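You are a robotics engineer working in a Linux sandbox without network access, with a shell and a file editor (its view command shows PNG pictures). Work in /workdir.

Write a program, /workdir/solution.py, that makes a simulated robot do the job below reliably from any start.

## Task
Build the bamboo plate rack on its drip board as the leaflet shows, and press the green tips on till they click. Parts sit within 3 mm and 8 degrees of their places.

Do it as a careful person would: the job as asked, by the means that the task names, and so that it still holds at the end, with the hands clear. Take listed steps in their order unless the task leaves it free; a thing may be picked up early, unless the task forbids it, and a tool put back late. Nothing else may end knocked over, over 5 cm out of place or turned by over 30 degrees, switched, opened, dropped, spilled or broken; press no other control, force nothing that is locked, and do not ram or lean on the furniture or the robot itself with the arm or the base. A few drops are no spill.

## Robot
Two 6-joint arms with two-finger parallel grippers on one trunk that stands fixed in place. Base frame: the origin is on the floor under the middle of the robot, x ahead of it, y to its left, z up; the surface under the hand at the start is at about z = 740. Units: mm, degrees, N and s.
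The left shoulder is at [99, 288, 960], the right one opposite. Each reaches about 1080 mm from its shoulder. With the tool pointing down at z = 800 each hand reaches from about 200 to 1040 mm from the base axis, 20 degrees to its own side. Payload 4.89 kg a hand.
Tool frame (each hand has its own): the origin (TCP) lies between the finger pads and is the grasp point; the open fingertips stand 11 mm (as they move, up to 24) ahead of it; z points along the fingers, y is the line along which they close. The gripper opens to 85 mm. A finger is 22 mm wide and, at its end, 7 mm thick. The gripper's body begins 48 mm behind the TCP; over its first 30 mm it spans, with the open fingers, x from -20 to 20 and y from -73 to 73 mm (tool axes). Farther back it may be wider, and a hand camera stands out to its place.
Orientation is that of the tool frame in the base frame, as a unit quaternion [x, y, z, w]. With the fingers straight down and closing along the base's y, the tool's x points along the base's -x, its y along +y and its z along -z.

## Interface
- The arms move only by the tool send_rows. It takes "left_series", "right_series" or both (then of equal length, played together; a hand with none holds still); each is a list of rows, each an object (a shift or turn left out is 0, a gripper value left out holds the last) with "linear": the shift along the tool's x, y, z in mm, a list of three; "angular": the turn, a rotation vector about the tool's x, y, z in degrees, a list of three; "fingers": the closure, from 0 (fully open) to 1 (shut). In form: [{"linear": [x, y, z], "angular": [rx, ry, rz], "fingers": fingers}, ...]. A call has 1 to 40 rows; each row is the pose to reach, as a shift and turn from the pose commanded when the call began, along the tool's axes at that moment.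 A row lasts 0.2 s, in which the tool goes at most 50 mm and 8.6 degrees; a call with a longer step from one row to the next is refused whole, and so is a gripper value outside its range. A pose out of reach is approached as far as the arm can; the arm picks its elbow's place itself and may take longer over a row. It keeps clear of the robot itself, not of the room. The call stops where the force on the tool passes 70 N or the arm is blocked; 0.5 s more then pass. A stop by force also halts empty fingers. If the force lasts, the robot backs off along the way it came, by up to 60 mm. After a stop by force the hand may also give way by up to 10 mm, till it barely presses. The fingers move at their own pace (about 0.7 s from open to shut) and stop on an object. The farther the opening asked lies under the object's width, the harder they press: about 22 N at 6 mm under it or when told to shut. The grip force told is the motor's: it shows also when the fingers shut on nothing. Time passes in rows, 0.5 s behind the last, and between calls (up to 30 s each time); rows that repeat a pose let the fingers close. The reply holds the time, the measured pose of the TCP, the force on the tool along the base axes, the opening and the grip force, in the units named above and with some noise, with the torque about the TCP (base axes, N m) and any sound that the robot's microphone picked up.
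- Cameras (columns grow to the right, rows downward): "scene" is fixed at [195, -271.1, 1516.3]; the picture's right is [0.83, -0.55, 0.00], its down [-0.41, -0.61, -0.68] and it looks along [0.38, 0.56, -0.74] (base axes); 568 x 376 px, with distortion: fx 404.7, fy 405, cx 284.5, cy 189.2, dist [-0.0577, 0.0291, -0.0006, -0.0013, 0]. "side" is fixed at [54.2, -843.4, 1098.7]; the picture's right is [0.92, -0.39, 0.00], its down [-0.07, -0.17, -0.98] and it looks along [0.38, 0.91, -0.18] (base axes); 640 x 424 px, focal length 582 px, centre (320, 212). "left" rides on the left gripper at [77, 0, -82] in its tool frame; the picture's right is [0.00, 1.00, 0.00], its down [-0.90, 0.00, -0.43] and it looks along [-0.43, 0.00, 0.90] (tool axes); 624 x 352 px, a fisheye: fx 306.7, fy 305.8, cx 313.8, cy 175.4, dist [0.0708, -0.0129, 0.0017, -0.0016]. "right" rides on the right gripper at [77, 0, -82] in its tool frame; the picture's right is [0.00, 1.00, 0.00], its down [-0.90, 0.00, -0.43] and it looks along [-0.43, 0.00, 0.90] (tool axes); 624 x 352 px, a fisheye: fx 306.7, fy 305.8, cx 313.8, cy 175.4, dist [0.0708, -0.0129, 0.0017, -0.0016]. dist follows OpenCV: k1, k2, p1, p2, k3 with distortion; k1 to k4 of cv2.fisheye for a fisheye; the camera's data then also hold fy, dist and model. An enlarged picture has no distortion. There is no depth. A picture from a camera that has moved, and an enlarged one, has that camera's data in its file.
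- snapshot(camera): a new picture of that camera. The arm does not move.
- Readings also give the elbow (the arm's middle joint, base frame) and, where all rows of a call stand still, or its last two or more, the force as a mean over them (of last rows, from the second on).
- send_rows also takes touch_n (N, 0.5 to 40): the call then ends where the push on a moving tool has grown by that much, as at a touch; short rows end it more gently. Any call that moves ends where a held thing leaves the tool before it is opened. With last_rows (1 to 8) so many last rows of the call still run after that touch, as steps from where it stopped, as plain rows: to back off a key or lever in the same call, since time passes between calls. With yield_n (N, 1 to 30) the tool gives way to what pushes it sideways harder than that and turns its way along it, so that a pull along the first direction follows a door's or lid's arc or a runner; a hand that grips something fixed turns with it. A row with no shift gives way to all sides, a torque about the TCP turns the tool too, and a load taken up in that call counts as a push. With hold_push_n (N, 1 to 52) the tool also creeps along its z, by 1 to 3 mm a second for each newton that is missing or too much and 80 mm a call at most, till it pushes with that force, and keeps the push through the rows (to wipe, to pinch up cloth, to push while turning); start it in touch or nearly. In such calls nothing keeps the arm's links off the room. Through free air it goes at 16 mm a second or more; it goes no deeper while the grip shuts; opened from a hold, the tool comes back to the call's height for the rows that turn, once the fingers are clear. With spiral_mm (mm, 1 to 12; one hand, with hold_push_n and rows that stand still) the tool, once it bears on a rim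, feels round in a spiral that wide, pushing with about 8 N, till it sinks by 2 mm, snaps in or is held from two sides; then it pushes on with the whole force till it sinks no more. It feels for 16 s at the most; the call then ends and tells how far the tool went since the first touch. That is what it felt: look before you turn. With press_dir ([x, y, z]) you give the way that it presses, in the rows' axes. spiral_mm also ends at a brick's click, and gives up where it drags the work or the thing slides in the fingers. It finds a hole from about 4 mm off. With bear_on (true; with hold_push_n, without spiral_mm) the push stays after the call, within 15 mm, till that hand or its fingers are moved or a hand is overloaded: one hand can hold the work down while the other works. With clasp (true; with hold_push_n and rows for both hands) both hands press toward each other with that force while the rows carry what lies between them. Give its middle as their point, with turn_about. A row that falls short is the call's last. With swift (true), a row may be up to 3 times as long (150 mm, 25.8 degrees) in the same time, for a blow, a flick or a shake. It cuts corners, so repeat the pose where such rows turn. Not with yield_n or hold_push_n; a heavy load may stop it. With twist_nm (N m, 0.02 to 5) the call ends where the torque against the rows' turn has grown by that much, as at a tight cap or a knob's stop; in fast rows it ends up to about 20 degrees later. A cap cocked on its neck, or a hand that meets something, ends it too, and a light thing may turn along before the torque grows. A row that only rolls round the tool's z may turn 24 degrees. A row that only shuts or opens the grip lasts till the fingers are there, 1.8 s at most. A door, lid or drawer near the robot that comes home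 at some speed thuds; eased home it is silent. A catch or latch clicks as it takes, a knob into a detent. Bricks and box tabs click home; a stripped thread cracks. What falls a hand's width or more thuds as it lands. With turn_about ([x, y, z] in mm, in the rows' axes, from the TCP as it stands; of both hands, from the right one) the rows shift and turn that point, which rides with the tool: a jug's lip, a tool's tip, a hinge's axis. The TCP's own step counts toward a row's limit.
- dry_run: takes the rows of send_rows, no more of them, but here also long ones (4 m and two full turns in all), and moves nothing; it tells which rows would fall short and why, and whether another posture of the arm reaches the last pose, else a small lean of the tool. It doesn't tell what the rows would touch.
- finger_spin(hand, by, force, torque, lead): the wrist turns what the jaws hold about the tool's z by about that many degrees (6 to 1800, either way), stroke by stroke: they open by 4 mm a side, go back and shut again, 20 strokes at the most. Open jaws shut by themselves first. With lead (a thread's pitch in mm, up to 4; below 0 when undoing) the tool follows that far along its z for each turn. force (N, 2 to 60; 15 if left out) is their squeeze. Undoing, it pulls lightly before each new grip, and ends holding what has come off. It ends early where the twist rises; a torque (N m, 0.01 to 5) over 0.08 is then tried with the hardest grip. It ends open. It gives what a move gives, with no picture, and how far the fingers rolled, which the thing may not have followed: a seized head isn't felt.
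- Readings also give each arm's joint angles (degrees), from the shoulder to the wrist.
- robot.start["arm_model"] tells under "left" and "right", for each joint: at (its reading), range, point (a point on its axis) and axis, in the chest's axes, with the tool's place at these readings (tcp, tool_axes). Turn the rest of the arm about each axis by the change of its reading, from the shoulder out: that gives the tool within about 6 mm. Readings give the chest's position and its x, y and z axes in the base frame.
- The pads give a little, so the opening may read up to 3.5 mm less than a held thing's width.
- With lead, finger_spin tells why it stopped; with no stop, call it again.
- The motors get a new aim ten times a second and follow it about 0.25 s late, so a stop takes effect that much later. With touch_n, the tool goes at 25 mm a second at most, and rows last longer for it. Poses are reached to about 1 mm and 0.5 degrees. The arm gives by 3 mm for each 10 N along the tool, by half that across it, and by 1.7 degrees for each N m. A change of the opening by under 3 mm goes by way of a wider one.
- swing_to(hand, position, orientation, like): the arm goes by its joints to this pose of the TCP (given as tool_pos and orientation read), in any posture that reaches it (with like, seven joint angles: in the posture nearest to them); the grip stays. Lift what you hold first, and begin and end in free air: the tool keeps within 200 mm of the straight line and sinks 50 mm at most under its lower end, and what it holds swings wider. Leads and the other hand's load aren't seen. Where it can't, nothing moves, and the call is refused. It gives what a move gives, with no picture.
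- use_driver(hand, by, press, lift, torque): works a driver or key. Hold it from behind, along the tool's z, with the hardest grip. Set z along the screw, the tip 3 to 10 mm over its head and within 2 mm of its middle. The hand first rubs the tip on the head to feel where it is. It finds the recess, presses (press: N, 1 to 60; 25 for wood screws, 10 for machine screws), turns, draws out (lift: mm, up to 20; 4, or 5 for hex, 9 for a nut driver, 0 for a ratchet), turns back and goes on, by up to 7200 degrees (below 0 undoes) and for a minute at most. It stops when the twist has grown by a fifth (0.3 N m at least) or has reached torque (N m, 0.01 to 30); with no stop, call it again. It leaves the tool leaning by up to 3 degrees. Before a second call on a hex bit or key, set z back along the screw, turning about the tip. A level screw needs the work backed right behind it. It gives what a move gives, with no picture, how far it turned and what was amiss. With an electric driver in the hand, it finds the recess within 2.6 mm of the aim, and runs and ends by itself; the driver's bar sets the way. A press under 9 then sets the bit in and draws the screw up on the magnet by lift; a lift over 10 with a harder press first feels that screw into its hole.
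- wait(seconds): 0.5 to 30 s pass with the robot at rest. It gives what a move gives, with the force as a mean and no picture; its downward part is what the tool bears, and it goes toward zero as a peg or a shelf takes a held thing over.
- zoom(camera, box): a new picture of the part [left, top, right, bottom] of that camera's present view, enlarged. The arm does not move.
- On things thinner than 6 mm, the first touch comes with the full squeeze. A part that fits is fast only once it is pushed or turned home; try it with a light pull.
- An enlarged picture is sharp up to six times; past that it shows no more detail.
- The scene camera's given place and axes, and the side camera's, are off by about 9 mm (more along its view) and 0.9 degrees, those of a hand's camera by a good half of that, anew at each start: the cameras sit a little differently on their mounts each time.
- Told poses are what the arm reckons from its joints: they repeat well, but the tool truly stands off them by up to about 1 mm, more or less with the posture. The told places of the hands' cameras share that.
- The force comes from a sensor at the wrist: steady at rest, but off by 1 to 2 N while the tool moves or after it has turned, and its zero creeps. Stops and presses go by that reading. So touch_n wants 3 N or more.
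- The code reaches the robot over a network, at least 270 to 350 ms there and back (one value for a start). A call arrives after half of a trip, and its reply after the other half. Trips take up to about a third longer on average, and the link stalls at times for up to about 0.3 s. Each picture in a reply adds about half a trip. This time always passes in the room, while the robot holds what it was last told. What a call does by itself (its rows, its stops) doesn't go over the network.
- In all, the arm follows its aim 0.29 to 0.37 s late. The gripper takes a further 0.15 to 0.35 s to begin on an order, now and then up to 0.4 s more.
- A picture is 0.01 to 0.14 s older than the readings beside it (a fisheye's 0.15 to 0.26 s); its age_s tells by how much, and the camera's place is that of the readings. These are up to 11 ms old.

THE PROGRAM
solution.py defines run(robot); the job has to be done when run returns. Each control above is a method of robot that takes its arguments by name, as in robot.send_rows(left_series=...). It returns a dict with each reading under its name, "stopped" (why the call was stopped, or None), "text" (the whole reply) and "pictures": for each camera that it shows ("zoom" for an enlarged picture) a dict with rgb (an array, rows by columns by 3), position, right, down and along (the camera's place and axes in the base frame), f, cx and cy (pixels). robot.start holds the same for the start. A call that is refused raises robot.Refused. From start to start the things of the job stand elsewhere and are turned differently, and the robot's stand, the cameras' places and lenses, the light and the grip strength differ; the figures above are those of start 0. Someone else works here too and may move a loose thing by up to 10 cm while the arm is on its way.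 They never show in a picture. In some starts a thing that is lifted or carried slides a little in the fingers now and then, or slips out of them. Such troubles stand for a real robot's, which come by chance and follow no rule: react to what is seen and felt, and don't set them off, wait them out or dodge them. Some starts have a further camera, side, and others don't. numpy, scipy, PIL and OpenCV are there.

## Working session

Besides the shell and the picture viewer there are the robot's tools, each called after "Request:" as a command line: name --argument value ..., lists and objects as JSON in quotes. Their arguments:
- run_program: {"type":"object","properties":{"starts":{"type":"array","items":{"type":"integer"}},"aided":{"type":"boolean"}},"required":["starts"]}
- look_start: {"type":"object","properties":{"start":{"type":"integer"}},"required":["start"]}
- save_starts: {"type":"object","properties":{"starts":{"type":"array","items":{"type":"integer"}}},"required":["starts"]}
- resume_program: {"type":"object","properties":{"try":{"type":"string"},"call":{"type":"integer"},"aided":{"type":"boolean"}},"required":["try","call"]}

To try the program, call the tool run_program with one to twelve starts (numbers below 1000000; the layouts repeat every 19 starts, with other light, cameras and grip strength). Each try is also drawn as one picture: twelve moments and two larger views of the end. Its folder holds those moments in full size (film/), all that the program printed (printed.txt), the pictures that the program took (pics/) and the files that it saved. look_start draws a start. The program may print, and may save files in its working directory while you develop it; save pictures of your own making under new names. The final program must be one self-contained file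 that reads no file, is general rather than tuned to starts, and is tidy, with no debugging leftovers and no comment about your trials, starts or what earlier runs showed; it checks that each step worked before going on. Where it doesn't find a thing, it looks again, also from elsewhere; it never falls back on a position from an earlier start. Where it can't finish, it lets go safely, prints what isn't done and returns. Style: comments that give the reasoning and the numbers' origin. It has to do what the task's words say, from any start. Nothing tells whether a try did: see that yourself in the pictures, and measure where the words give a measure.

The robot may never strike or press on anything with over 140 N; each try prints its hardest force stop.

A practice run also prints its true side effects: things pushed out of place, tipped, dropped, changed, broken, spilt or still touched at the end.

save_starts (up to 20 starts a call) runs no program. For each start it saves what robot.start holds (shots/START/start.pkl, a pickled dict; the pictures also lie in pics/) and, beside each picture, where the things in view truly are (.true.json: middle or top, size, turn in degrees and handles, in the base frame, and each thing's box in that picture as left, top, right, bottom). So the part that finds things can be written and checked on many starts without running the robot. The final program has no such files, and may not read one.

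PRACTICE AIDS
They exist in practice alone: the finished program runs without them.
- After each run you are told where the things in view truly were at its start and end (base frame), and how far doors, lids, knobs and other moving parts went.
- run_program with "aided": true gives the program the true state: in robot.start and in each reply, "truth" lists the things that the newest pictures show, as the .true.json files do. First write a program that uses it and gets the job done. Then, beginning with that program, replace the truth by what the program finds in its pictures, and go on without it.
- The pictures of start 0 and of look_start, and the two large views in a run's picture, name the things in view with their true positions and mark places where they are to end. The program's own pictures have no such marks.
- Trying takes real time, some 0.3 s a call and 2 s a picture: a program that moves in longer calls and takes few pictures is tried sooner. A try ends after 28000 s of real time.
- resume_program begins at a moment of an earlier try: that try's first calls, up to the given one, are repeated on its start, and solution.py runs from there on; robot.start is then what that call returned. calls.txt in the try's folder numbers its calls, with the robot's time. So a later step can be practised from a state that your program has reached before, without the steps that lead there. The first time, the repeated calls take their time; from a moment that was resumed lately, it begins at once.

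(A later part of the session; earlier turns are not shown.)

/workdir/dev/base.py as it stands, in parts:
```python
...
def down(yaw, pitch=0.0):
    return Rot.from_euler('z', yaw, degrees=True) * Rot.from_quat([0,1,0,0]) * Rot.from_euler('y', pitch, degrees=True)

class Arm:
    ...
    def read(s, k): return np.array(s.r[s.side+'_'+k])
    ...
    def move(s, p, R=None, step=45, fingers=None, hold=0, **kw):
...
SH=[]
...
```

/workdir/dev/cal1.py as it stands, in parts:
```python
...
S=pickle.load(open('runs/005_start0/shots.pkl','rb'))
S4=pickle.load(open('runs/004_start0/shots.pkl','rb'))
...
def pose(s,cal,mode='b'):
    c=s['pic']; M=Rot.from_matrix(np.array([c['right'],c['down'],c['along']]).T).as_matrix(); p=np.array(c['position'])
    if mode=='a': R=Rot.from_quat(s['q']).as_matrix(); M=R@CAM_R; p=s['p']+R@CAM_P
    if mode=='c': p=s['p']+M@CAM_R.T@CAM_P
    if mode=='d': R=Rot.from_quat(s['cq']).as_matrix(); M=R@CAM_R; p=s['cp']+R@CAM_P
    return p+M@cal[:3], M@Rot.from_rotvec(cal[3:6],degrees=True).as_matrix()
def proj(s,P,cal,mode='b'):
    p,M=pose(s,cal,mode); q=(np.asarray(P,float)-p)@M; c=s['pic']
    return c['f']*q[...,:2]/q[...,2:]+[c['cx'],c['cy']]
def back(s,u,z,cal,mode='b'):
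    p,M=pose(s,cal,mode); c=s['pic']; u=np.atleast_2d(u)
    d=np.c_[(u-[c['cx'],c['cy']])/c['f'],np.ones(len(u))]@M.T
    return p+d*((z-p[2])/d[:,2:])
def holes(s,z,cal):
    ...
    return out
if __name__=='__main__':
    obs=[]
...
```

```bash
cd /workdir; cat > dev/meas.py <<'E'
import sys; sys.path.insert(0,'dev')
from cal1 import *
cal=np.array([-6.54,-2.28,-1.32,-0.21,0.02,-0.39])
def ortho(s,o,ex,ey,w,h,sc,grid=10,cal=cal,mode='c'):
    xs=(np.arange(int(w*sc))+.5)/sc-w/2; ys=h/2-(np.arange(int(h*sc))+.5)/sc
    P=np.array(o)+xs[None,:,None]*np.array(ex)+ys[:,None,None]*np.array(ey)
    u=proj(s,P,cal,mode).astype(np.float32)
    im=cv2.remap(s['pic']['rgb'],u[...,0],u[...,1],cv2.INTER_CUBIC)[:,:,::-1].copy()
    if grid:
      for g in np.arange(-(w//2//grid)*grid,w/2,grid):
        x=int((g+w/2)*sc); cv2.line(im,(x,0),(x,8),(0,0,255)); cv2.putText(im,'%g'%g,(x-8,20),0,.3,(0,0,255))
        for k in np.arange(-(h//2//grid)*grid,h/2,grid): cv2.circle(im,(x,int((h/2-k)*sc)),1,(255,0,255),-1)
      for g in np.arange(-(h//2//grid)*grid,h/2,grid):
        y=int((h/2-g)*sc); cv2.putText(im,'%g'%g,(1,y+3),0,.3,(0,0,255))
    return im
if __name__=='__main__':
    import cal1
    _b,_p=cal1.back,cal1.proj
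    cal1.back=lambda s,u,z,c:_b(s,u,z,c,'c'); cal1.proj=lambda s,P,c:_p(s,P,c,'c')
    for z in (760,750,751,752):
      for s in S4[3:6]: print(z,[(h[0].round(2).tolist(),round(float(h[1]),2)) for h in holes(s,z,cal) if abs(h[0][1]-523)<8])
    # board outline, thickness by agreement of three views
    for z in (746,747,748,749,750):
        o=[]
        for s in S4[:3]:
            im=ortho(s,[689,334,z],[1,0,0],[0,1,0],340,340,4,0)
            m=(im[...,0]>125).astype(np.uint8); m=cv2.morphologyEx(m,cv2.MORPH_OPEN,np.ones((9,9)))
            n,lab=cv2.connectedComponents(m); m=(lab==lab[680,680]).astype(np.uint8)
            c=max(cv2.findContours(m,0,1)[0],key=len); r=cv2.minAreaRect(c)
            o.append([689-170+(r[0][0]+.5)/4,334+170-(r[0][1]+.5)/4,r[1][0]/4,r[1][1]/4,r[2]])
        print(z,np.round(o,1).tolist())
    a=np.radians(-105); ex=[np.cos(a),np.sin(a),0]; ey=[-np.sin(a),np.cos(a),0]
    A=np.mean([ortho(s,[689,334,760],ex,ey,290,80,5) for s in S4[:3]],0)
    B=np.mean([ortho(s,[689,334,756],ex,ey,290,80,5) for s in S4[:3]],0)
    C=ortho(S4[3],[544,523,760],[1,0,0],[0,1,0],145,26,10,5)
    a=np.radians(10); ex=np.array([np.cos(a),np.sin(a),0]); ey=np.array([-np.sin(a),np.cos(a),0])
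    D=ortho(S[11],[438.8,287.4,750]+9*ey,ex,[0,0,1],207.2,30,7,10)[:,:1450]
    cv2.imwrite('dev/t.png',np.vstack([A,B,C,D]))
E
python3 dev/meas.py
```

```text
760 [([581.99, 522.2], 4.08), ([561.57, 522.56], 4.27), ([527.56, 522.78], 4.28), ([501.32, 522.65], 4.08)]
760 [([582.99, 520.12], 4.01), ([561.32, 523.09], 4.24), ([527.32, 523.34], 4.27), ([503.3, 520.57], 4.03)]
760 [([581.39, 515.81], 4.0), ([561.39, 522.49], 4.22), ([527.35, 522.76], 4.26), ([501.62, 516.26], 4.02)]
750 [([586.59, 522.44], 4.25), ([565.32, 522.81], 4.45), ([529.89, 523.04], 4.46), ([502.56, 522.9], 4.25)]
750 [([586.34, 522.96], 4.22), ([563.49, 526.08], 4.47), ([527.66, 526.35], 4.5), ([502.34, 523.43], 4.25)]
750 [([586.43, 522.38], 4.22), ([565.35, 529.43], 4.45), ([529.47, 529.71], 4.49), ([502.35, 522.86], 4.24)]
751 [([586.13, 522.41], 4.23), ([564.94, 522.78], 4.43), ([529.65, 523.02], 4.44), ([502.44, 522.87], 4.24)]
751 [([586.01, 522.67], 4.2), ([563.27, 525.78], 4.45), ([527.62, 526.05], 4.48), ([502.43, 523.15], 4.23)]
751 [([585.93, 521.72], 4.2), ([564.95, 528.73], 4.43), ([529.26, 529.01], 4.47), ([502.27, 522.2], 4.22)]
752 [([585.67, 522.39], 4.22), ([564.57, 522.76], 4.41), ([529.42, 522.99], 4.42), ([502.31, 522.85], 4.22)]
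752 [([585.67, 522.39], 4.18), ([563.06, 525.48], 4.43), ([527.59, 525.74], 4.45), ([502.53, 522.86], 4.2)]
752 [([585.42, 521.07], 4.18), ([564.55, 528.04], 4.41), ([529.05, 528.32], 4.44), ([502.2, 521.54], 4.19)]
746 [[690.4, 333.7, 151.7, 278.9, 14.8], [689.4, 331.0, 152.0, 281.7, 14.8], [689.3, 334.7, 151.6, 279.2, 14.8]]
747 [[690.0, 333.7, 151.2, 278.0, 14.8], [689.4, 331.3, 151.4, 280.7, 14.8], [689.2, 334.4, 151.1, 278.2, 14.8]]
748 [[689.7, 333.6, 150.7, 277.0, 14.8], [689.2, 331.6, 151.0, 279.7, 14.8], [689.1, 334.1, 150.6, 277.3, 14.7]]
749 [[689.4, 333.6, 150.2, 276.1, 14.8], [689.1, 331.9, 150.4, 278.8, 14.8], [689.0, 333.7, 150.0, 276.3, 14.8]]
750 [[689.1, 333.6, 149.7, 275.1, 14.8], [689.0, 332.2, 149.9, 277.8, 14.8], [689.0, 333.4, 149.6, 275.4, 14.8]][ WARN:0@3.901] global loadsave.cpp:1063 imwrite_ Unsupported depth image for selected encoder is fallbacked to CV_8U.
```

View /workdir/dev/t.png

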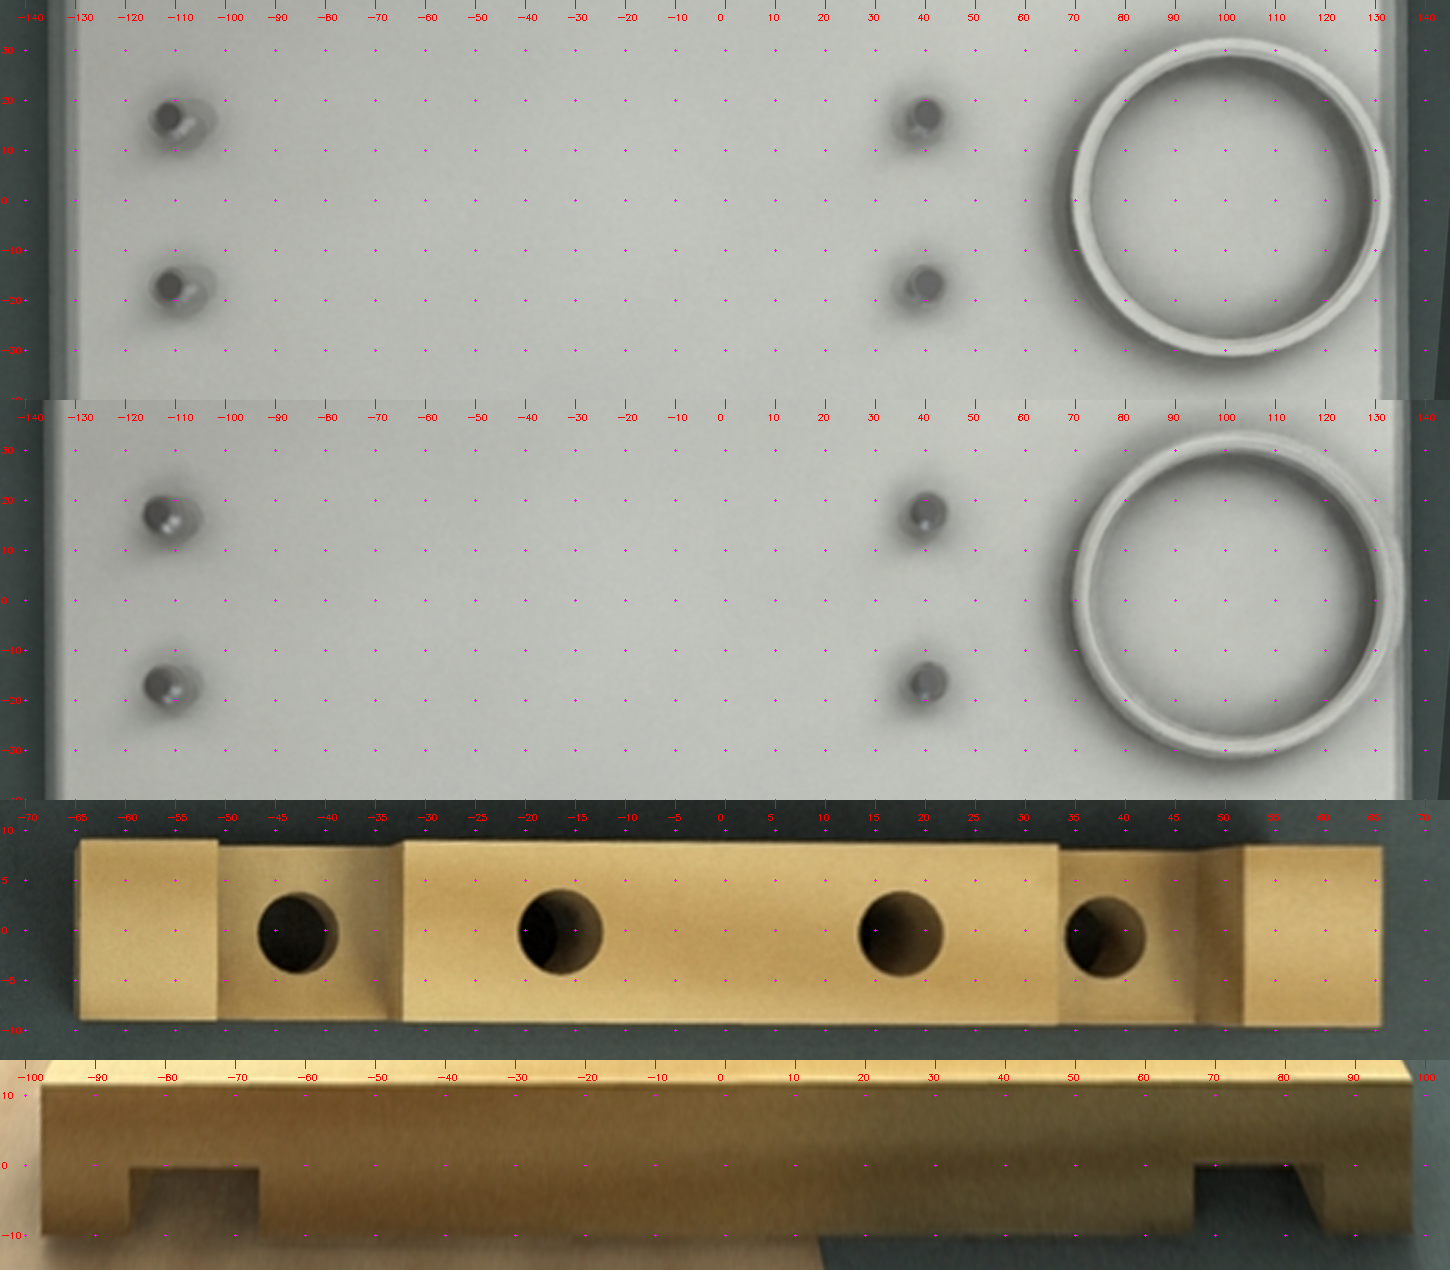

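```bash
cd /workdir
cat dev/base.py > solution.py; cat >> solution.py <<'E'
def shot(L,name,box):
    r=L.robot.zoom(camera='left',box=box)
    SH.append(dict(name=name,pic=r['pictures']['zoom'],p=L.read('tool_pos'),q=L.read('orientation'),cp=L.p,cq=L.R.as_quat(),truth=r.get('truth'),j=L.read('joint angles')))
def run(robot):
    L=Arm(robot,'left'); R=Arm(robot,'right')
    R.move([450,-450,1080])
    L.move([L.p[0],L.p[1]-30,1100],hold=2)
    L.move([600,230,1150],hold=2); shot(L,'wide',[60,0,564,300])
    for x,y,yaw in ((480,330,60),(720,330,45),(720,200,0),(680,40,-45),(460,20,-90),(400,200,0)):
        L.move([x,y,1020],down(yaw),hold=2); shot(L,'s',[140,0,488,240])
    pickle.dump(SH,open('shots.pkl','wb'))
E
```

```text
(no output)
```

Request:
run_program --starts '[0,2,4,6,10,12]'

```text
start 0: the program ran to its end; ended at 29 s after 16 calls; force stops 0; side effects: none; picture: runs/006_start0/film.png
truly, at the start (base frame, mm): drip board middle [689.0, 334.0, 750.0], turned -105.0 degrees; cross bar middle [644.0, 606.0, 750.0], turned -13.0 degrees; long rail middle [439.0, 288.0, 751.0], turned -170.0 degrees; cross bar middle [544.0, 523.0, 750.0], turned 0.0 degrees; long rail middle [440.0, 99.0, 751.0], turned -145.0 degrees; short peg middle [566.0, 147.0, 790.0], turned -92.0 degrees; short peg middle [564.0, 103.0, 790.0], turned -92.0 degrees; short peg middle [610.0, 146.0, 790.0], turned -92.0 degrees; short peg middle [608.0, 102.0, 790.0], turned -92.0 degrees; short peg middle [654.0, 144.0, 790.0], turned -92.0 degrees; short peg middle [652.0, 100.0, 790.0], turned -92.0 degrees; tall peg middle [698.0, 142.0, 808.0], turned -92.0 degrees; tall peg middle [696.0, 98.0, 808.0], turned -92.0 degrees; tall peg middle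 [742.0, 141.0, 808.0], turned -92.0 degrees; tall peg middle [740.0, 97.0, 808.0], turned -92.0 degrees; spoon pot middle [431.0, 478.0, 783.0], turned 94.0 degrees
truly, at the end (base frame, mm): drip board middle [689.0, 334.0, 750.0], turned -105.0 degrees; cross bar middle [644.0, 606.0, 750.0], turned -13.0 degrees; long rail middle [439.0, 288.0, 751.0], turned -170.0 degrees; cross bar middle [544.0, 523.0, 750.0], turned 0.0 degrees; long rail middle [440.0, 99.0, 751.0], turned -145.0 degrees; short peg middle [566.0, 147.0, 790.0], turned -92.0 degrees; short peg middle [564.0, 103.0, 790.0], turned -92.0 degrees; short peg middle [610.0, 146.0, 790.0], turned -92.0 degrees; short peg middle [608.0, 102.0, 790.0], turned -92.0 degrees; short peg middle [654.0, 144.0, 790.0], turned -92.0 degrees; short peg middle [652.0, 100.0, 790.0], turned -92.0 degrees; tall peg middle [698.0, 142.0, 808.0], turned -92.0 degrees; tall peg middle [696.0, 98.0, 808.0], turned -92.0 degrees; tall peg middle [742.0, 141.0, 808.0], turned -92.0 degrees; tall peg middle [740.0, 97.0, 808.0], turned -92.0 degrees; spoon pot middle [431.0, 478.0, 783.0], turned 94.0 degrees

start 2: the program ran to its end; ended at 28 s after 16 calls; force stops 0; side effects: none; picture: runs/006_start2/film.png
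truly, at the start (base frame, mm): drip board middle [698.0, 232.0, 750.0], turned -90.0 degrees; cross bar middle [430.0, 476.0, 750.0], turned 15.0 degrees; long rail middle [575.0, 230.0, 751.0], turned -80.0 degrees; cross bar middle [729.0, 438.0, 750.0], turned 150.0 degrees; long rail middle [814.0, 150.0, 751.0], turned -86.0 degrees; short peg middle [592.0, 47.0, 790.0], turned -94.0 degrees; short peg middle [589.0, 3.0, 790.0], turned -94.0 degrees; short peg middle [636.0, 44.0, 790.0], turned -94.0 degrees; short peg middle [633.0, 0.0, 790.0], turned -94.0 degrees; short peg middle [680.0, 41.0, 790.0], turned -94.0 degrees; short peg middle [677.0, -3.0, 790.0], turned -94.0 degrees; tall peg middle [724.0, 38.0, 808.0], turned -94.0 degrees; tall peg middle [721.0, -6.0, 808.0], turned -94.0 degrees; tall peg middle [768.0, 35.0, 808.0], turned -94.0 degrees; tall peg middle [765.0, -9.0, 808.0], turned -94.0 degrees; spoon pot middle [607.0, 442.0, 783.0], turned 63.0 degrees
truly, at the end (base frame, mm): drip board middle [698.0, 232.0, 750.0], turned -90.0 degrees; cross bar middle [430.0, 476.0, 750.0], turned 15.0 degrees; long rail middle [575.0, 230.0, 751.0], turned -80.0 degrees; cross bar middle [729.0, 438.0, 750.0], turned 150.0 degrees; long rail middle [814.0, 150.0, 751.0], turned -86.0 degrees; short peg middle [592.0, 47.0, 790.0], turned -94.0 degrees; short peg middle [589.0, 3.0, 790.0], turned -94.0 degrees; short peg middle [636.0, 44.0, 790.0], turned -94.0 degrees; short peg middle [633.0, 0.0, 790.0], turned -94.0 degrees; short peg middle [680.0, 41.0, 790.0], turned -94.0 degrees; short peg middle [677.0, -3.0, 790.0], turned -94.0 degrees; tall peg middle [724.0, 38.0, 808.0], turned -94.0 degrees; tall peg middle [721.0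, -6.0, 808.0], turned -94.0 degrees; tall peg middle [768.0, 35.0, 808.0], turned -94.0 degrees; tall peg middle [765.0, -9.0, 808.0], turned -94.0 degrees; spoon pot middle [607.0, 442.0, 783.0], turned 63.0 degrees

start 4: the program ran to its end; ended at 27 s after 16 calls; force stops 0; side effects: none; picture: runs/006_start4/film.png
truly, at the start (base frame, mm): drip board middle [777.0, 325.0, 750.0], turned -88.0 degrees; cross bar middle [804.0, 510.0, 750.0], turned -5.0 degrees; long rail middle [521.0, 332.0, 751.0], turned 22.0 degrees; cross bar middle [974.0, 576.0, 750.0], turned 177.0 degrees; long rail middle [543.0, 477.0, 751.0], turned -5.0 degrees; short peg middle [679.0, 154.0, 790.0], turned -90.0 degrees; short peg middle [679.0, 110.0, 790.0], turned -90.0 degrees; short peg middle [723.0, 155.0, 790.0], turned -90.0 degrees; short peg middle [723.0, 111.0, 790.0], turned -90.0 degrees; short peg middle [767.0, 155.0, 790.0], turned -90.0 degrees; short peg middle [767.0, 111.0, 790.0], turned -90.0 degrees; tall peg middle [811.0, 155.0, 808.0], turned -90.0 degrees; tall peg middle [811.0, 111.0, 808.0], turned -90.0 degrees; tall peg middle [855.0, 155.0, 808.0], turned -90.0 degrees; tall peg middle [855.0, 111.0, 808.0], turned -90.0 degrees; spoon pot middle [604.0, 568.0, 783.0], turned 128.0 degrees
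truly, at the end (base frame, mm): drip board middle [777.0, 325.0, 750.0], turned -88.0 degrees; cross bar middle [804.0, 510.0, 750.0], turned -5.0 degrees; long rail middle [521.0, 332.0, 751.0], turned 22.0 degrees; cross bar middle [974.0, 576.0, 750.0], turned 177.0 degrees; long rail middle [543.0, 477.0, 751.0], turned -5.0 degrees; short peg middle [679.0, 154.0, 790.0], turned -90.0 degrees; short peg middle [679.0, 110.0, 790.0], turned -90.0 degrees; short peg middle [723.0, 155.0, 790.0], turned -90.0 degrees; short peg middle [723.0, 111.0, 790.0], turned -90.0 degrees; short peg middle [767.0, 155.0, 790.0], turned -90.0 degrees; short peg middle [767.0, 111.0, 790.0], turned -90.0 degrees; tall peg middle [811.0, 155.0, 808.0], turned -90.0 degrees; tall peg middle [811.0, 111.0, 808.0], turned -90.0 degrees; tall peg middle [855.0, 155.0, 808.0], turned -90.0 degrees; tall peg middle [855.0, 111.0, 808.0], turned -90.0 degrees; spoon pot middle [604.0, 568.0, 783.0], turned 128.0 degrees

start 6: the program ran to its end; ended at 28 s after 16 calls; force stops 0; side effects: none; picture: runs/006_start6/film.png
truly, at the start (base frame, mm): drip board middle [713.0, 264.0, 750.0], turned -89.0 degrees; cross bar middle [707.0, 437.0, 750.0], turned 7.0 degrees; long rail middle [559.0, 306.0, 751.0], turned -90.0 degrees; cross bar middle [915.0, 499.0, 750.0], turned 143.0 degrees; long rail middle [477.0, 372.0, 751.0], turned 101.0 degrees; short peg middle [638.0, 82.0, 790.0], turned -103.0 degrees; short peg middle [628.0, 39.0, 790.0], turned -103.0 degrees; short peg middle [680.0, 72.0, 790.0], turned -103.0 degrees; short peg middle [670.0, 29.0, 790.0], turned -103.0 degrees; short peg middle [723.0, 62.0, 790.0], turned -103.0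 degrees; short peg middle [713.0, 19.0, 790.0], turned -103.0 degrees; tall peg middle [766.0, 52.0, 808.0], turned -103.0 degrees; tall peg middle [756.0, 9.0, 808.0], turned -103.0 degrees; tall peg middle [809.0, 42.0, 808.0], turned -103.0 degrees; tall peg middle [799.0, -1.0, 808.0], turned -103.0 degrees; spoon pot middle [618.0, 524.0, 783.0], turned 43.0 degrees
truly, at the end (base frame, mm): drip board middle [713.0, 264.0, 750.0], turned -89.0 degrees; cross bar middle [707.0, 437.0, 750.0], turned 7.0 degrees; long rail middle [559.0, 306.0, 751.0], turned -90.0 degrees; cross bar middle [915.0, 499.0, 750.0], turned 143.0 degrees; long rail middle [477.0, 372.0, 751.0], turned 101.0 degrees; short peg middle [638.0, 82.0, 790.0], turned -103.0 degrees; short peg middle [628.0, 39.0, 790.0], turned -103.0 degrees; short peg middle [680.0, 72.0, 790.0], turned -103.0 degrees; short peg middle [670.0, 29.0, 790.0], turned -103.0 degrees; short peg middle [723.0, 62.0, 790.0], turned -103.0 degrees; short peg middle [713.0, 19.0, 790.0], turned -103.0 degrees; tall peg middle [766.0, 52.0, 808.0], turned -103.0 degrees; tall peg middle [756.0, 9.0, 808.0], turned -103.0 degrees; tall peg middle [809.0, 42.0, 808.0], turned -103.0 degrees; tall peg middle [799.0, -1.0, 808.0], turned -103.0 degrees; spoon pot middle [618.0, 524.0, 783.0], turned 43.0 degrees

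start 10: the program ran to its end; ended at 29 s after 16 calls; force stops 0; side effects: none; picture: runs/006_start10/film.png
truly, at the start (base frame, mm): drip board middle [754.0, 209.0, 750.0], turned -90.0 degrees; cross bar middle [649.0, 386.0, 750.0], turned -90.0 degrees; long rail middle [495.0, 153.0, 751.0], turned -105.0 degrees; cross bar middle [786.0, 459.0, 750.0], turned 172.0 degrees; long rail middle [557.0, 271.0, 751.0], turned -89.0 degrees; short peg middle [669.0, 17.0, 790.0], turned -101.0 degrees; short peg middle [660.0, -26.0, 790.0], turned -101.0 degrees; short peg middle [712.0, 9.0, 790.0], turned -101.0 degrees; short peg middle [703.0, -34.0, 790.0], turned -101.0 degrees; short peg middle [755.0, 0.0, 790.0], turned -101.0 degrees; short peg middle [747.0, -43.0, 790.0], turned -101.0 degrees; tall peg middle [798.0, -8.0, 808.0], turned -101.0 degrees; tall peg middle [790.0, -51.0, 808.0], turned -101.0 degrees; tall peg middle [841.0, -17.0, 808.0], turned -101.0 degrees; tall peg middle [833.0, -60.0, 808.0], turned -101.0 degrees; spoon pot middle [462.0, 316.0, 783.0], turned -79.0 degrees
truly, at the end (base frame, mm): drip board middle [754.0, 209.0, 750.0], turned -90.0 degrees; cross bar middle [649.0, 386.0, 750.0], turned -90.0 degrees; long rail middle [495.0, 153.0, 751.0], turned -105.0 degrees; cross bar middle [786.0, 459.0, 750.0], turned 172.0 degrees; long rail middle [557.0, 271.0, 751.0], turned -89.0 degrees; short peg middle [669.0, 17.0, 790.0], turned -101.0 degrees; short peg middle [660.0, -26.0, 790.0], turned -101.0 degrees; short peg middle [712.0, 9.0, 790.0], turned -101.0 degrees; short peg middle [703.0, -34.0, 790.0], turned -101.0 degrees; short peg middle [755.0, 0.0, 790.0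], turned -101.0 degrees; short peg middle [747.0, -43.0, 790.0], turned -101.0 degrees; tall peg middle [798.0, -8.0, 808.0], turned -101.0 degrees; tall peg middle [790.0, -51.0, 808.0], turned -101.0 degrees; tall peg middle [841.0, -17.0, 808.0], turned -101.0 degrees; tall peg middle [833.0, -60.0, 808.0], turned -101.0 degrees; spoon pot middle [462.0, 316.0, 783.0], turned -79.0 degrees

start 12: the program ran to its end; ended at 28 s after 16 calls; force stops 0; side effects: none; picture: runs/006_start12/film.png
truly, at the start (base frame, mm): drip board middle [661.0, 366.0, 750.0], turned 88.0 degrees; cross bar middle [792.0, 259.0, 750.0], turned -84.0 degrees; long rail middle [529.0, 385.0, 751.0], turned -103.0 degrees; cross bar middle [644.0, 615.0, 750.0], turned 168.0 degrees; long rail middle [372.0, 468.0, 751.0], turned 100.0 degrees; short peg middle [577.0, 137.0, 790.0], turned -90.0 degrees; short peg middle [577.0, 93.0, 790.0], turned -90.0 degrees; short peg middle [621.0, 137.0, 790.0], turned -90.0 degrees; short peg middle [621.0, 93.0, 790.0], turned -90.0 degrees; short peg middle [665.0, 137.0, 790.0], turned -90.0 degrees; short peg middle [665.0, 93.0, 790.0], turned -90.0 degrees; tall peg middle [709.0, 137.0, 808.0], turned -90.0 degrees; tall peg middle [709.0, 93.0, 808.0], turned -90.0 degrees; tall peg middle [753.0, 137.0, 808.0], turned -90.0 degrees; tall peg middle [753.0, 93.0, 808.0], turned -90.0 degrees; spoon pot middle [468.0, 602.0, 783.0], turned 106.0 degrees
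truly, at the end (base frame, mm): drip board middle [661.0, 366.0, 750.0], turned 88.0 degrees; cross bar middle [792.0, 259.0, 750.0], turned -84.0 degrees; long rail middle [529.0, 385.0, 751.0], turned -103.0 degrees; cross bar middle [644.0, 615.0, 750.0], turned 168.0 degrees; long rail middle [372.0, 468.0, 751.0], turned 100.0 degrees; short peg middle [577.0, 137.0, 790.0], turned -90.0 degrees; short peg middle [577.0, 93.0, 790.0], turned -90.0 degrees; short peg middle [621.0, 137.0, 790.0], turned -90.0 degrees; short peg middle [621.0, 93.0, 790.0], turned -90.0 degrees; short peg middle [665.0, 137.0, 790.0], turned -90.0 degrees; short peg middle [665.0, 93.0, 790.0], turned -90.0 degrees; tall peg middle [709.0, 137.0, 808.0], turned -90.0 degrees; tall peg middle [709.0, 93.0, 808.0], turned -90.0 degrees; tall peg middle [753.0, 137.0, 808.0], turned -90.0 degrees; tall peg middle [753.0, 93.0, 808.0], turned -90.0 degrees; spoon pot middle [468.0, 602.0, 783.0], turned 106.0 degrees
```

```bash
cd /workdir; cat > dev/v1.py <<'E'
import sys; sys.path.insert(0,'dev')
from meas import *
ims=[]
for k in (0,2,4,6,10,12):
    T=pickle.load(open(f'runs/006_start{k}/shots.pkl','rb'))
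    ims.append(ortho(T[0],[700,250,740],[0,-1,0],[1,0,0],1100,900,.5,100,cal=np.zeros(6)))
cv2.imwrite('dev/t.png',np.vstack([np.hstack(ims[:3]),np.hstack(ims[3:])]))
T=pickle.load(open(f'runs/006_start4/shots.pkl','rb'))
print([(t['pic']['f'],t['pic']['cx'],t['pic']['cy']) for t in T])
ims=[cv2.resize(t['pic']['rgb'][:,:,::-1],(400,400),interpolation=cv2.INTER_AREA) for t in T[1:]]
cv2.imwrite('dev/t2.png',np.vstack([np.hstack(ims[:3]),np.hstack(ims[3:])]))
E
python3 dev/v1.py
```

```text
[(271.5, 315.3, 348.6), (451.1, 311.4, 416.6), (451.1, 311.4, 416.6), (451.1, 311.4, 416.6), (451.1, 311.4, 416.6), (451.1, 311.4, 416.6), (451.1, 311.4, 416.6)]
```

View /workdir/dev/t.png

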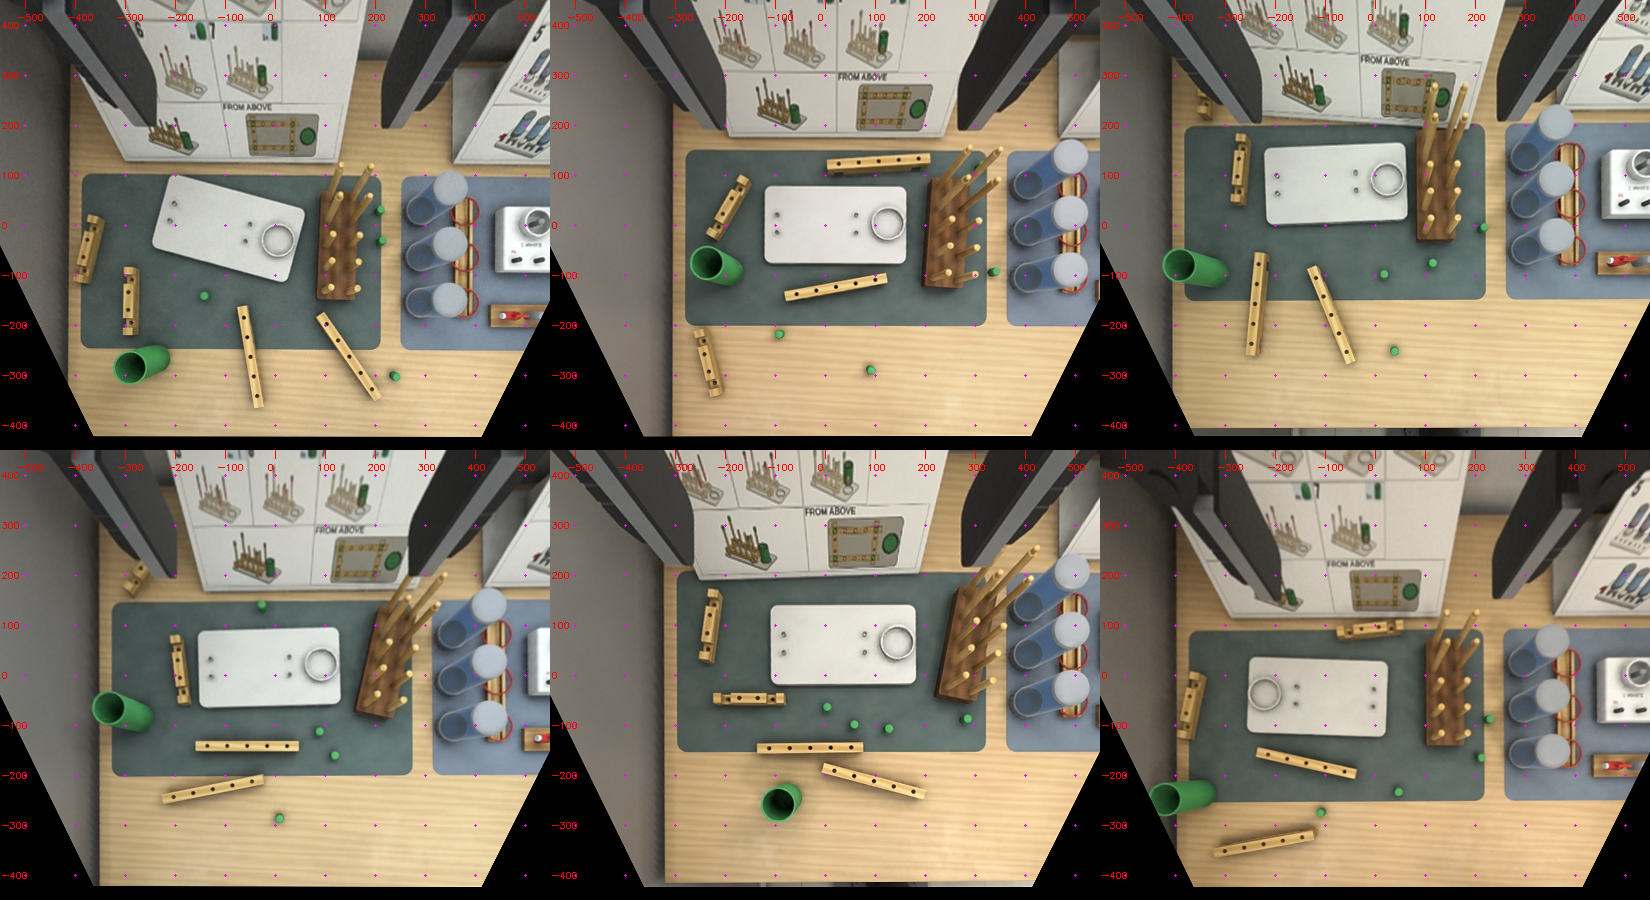

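View /workdir/dev/t2.png

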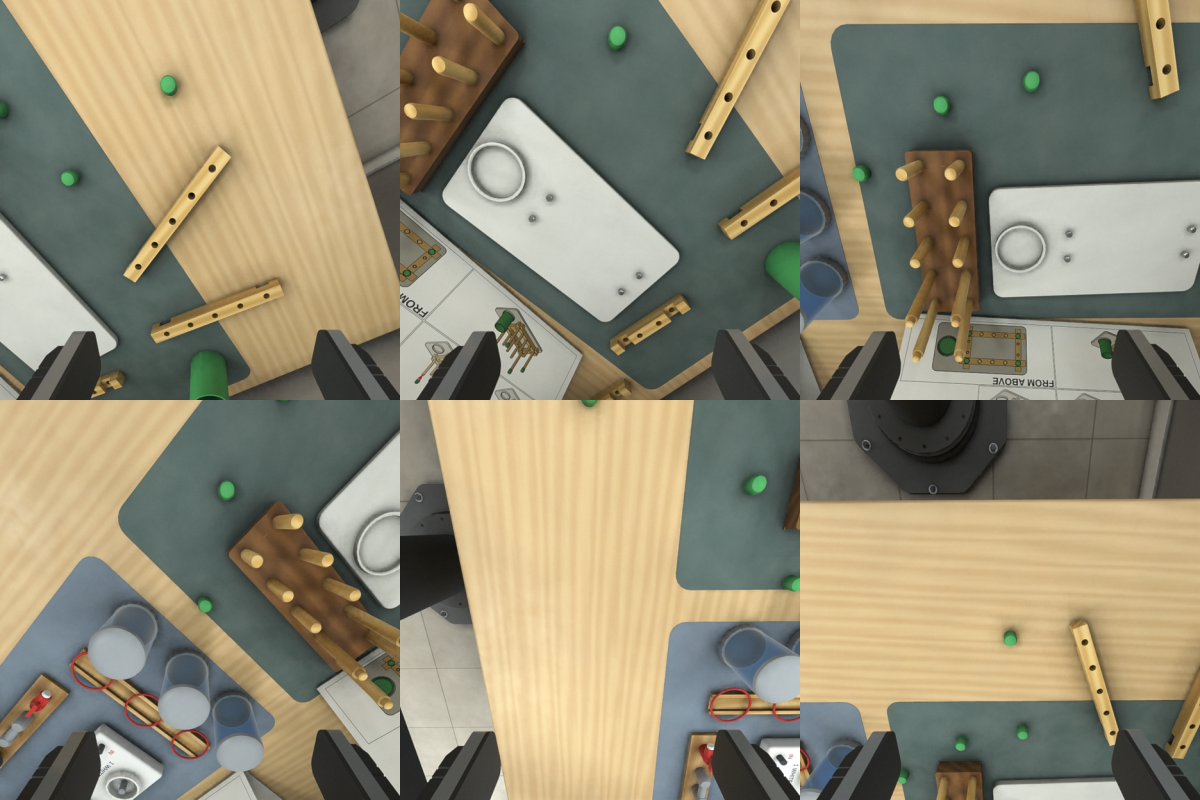

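```bash
cd /workdir; cat > dev/v2.py <<'E'
import sys,json; sys.path.insert(0,'dev')
from meas import *
def side(s,P,w,h,sc,grid,**k):
    c,_=pose(s,k.get('cal',cal),k.get('mode','c')); d=np.array(P)-c; d[2]=0; d/=np.linalg.norm(d)
    return ortho(s,P,[d[1],-d[0],0],[0,0,1],w,h,sc,grid,**k)
Z=dict(cal=np.zeros(6),mode='b')
row=[side(S[21],S[21]['p']+[0,0,-65],30,50,10,5,**Z),side(S[24],S[24]['p']+[0,0,-100],30,50,10,5,**Z)]
row.append(side(S[17],[740.2,96.8,860],24,41.67,12,2))
row.append(side(S[18],[608.3,101.6,820],24,41.67,12,2))
u=np.array([[275,403]]); print(back(S[14],u,756,cal,'c'))
def topc(s):
    g=s['pic']['rgb'][...,1].astype(float); m=g>0.93*np.percentile(g,99.5); m=cv2.morphologyEx(m.astype(np.uint8),cv2.MORPH_OPEN,np.ones((9,9)))
    c=max(cv2.findContours(m,0,1)[0],key=len)[:,0]; return c
for z in (755,756,757,758,759):
    o=[]
    for s in S[13:15]:
        W=back(s,topc(s),z,cal,'c')[:,:2]; A=np.c_[2*W,np.ones(len(W))]; x=np.linalg.lstsq(A,(W**2).sum(1),rcond=None)[0]; o.append([x[0],x[1],np.sqrt(x[2]+x[0]**2+x[1]**2)])
    print(z,np.round(o,2).tolist())
row.append(side(S[13],[o[1][0],o[1][1],750],24,41.67,12,2))
cv2.imwrite('dev/t.png',np.hstack([r[:500] for r in row]))
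T=pickle.load(open(f'runs/006_start0/shots.pkl','rb'))
a=np.radians(-2); 
r1=ortho(S[16],[653,121.7,764],[np.cos(a),np.sin(a),0],[-np.sin(a),np.cos(a),0],260,130,2,20)
r2=[np.mean([ortho(s,[660,-20,z],[1,0,0],[0,1,0],320,173.4,1.5,40) for s in (T[4],T[5],T[0])],0).astype(np.uint8) for z in (840,855)]
def ld(f):
    c=json.load(open(f+'.json')); c['rgb']=cv2.imread(f+'.png')[:,:,::-1].copy(); return dict(pic=c)
# leaflet corners by pixel (520 px tiles, turned)
for f,u in (('012',(306,183)),('011',(916-520,187)),('010',(287,759-520)),('009',(945-520,762-520))):
    s=ld(f'runs/003_start0/pics/{f}_zoom'); u=623-np.array(u)*1.2
    print(f,[back(s,u,z,cal,'b')[0].round(0).tolist() for z in ((960,980,1000) if f>'010' else (740,743))])
cv2.imwrite('dev/t2.png',np.hstack([r1]+r2))
E
python3 dev/v2.py
```

```text
[[556.37 377.4  756.  ]]
755 [[559.14, 375.93, 4.7], [555.41, 375.66, 4.93]]
756 [[558.11, 375.98, 4.66], [555.29, 375.69, 4.91]]
757 [[557.08, 376.02, 4.62], [555.16, 375.72, 4.88]]
758 [[556.04, 376.07, 4.58], [555.03, 375.75, 4.86]]
759 [[555.01, 376.11, 4.55], [554.91, 375.78, 4.83]]
012 [[4004.0, 1560.0, 960.0], [2672.0, 1112.0, 980.0], [1340.0, 664.0, 1000.0]]
011 [[3849.0, -1678.0, 960.0], [2574.0, -880.0, 980.0], [1299.0, -83.0, 1000.0]]
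010 [[829.0, 543.0, 740.0], [826.0, 541.0, 743.0]]
009 [[829.0, 116.0, 740.0], [826.0, 119.0, 743.0]]
```

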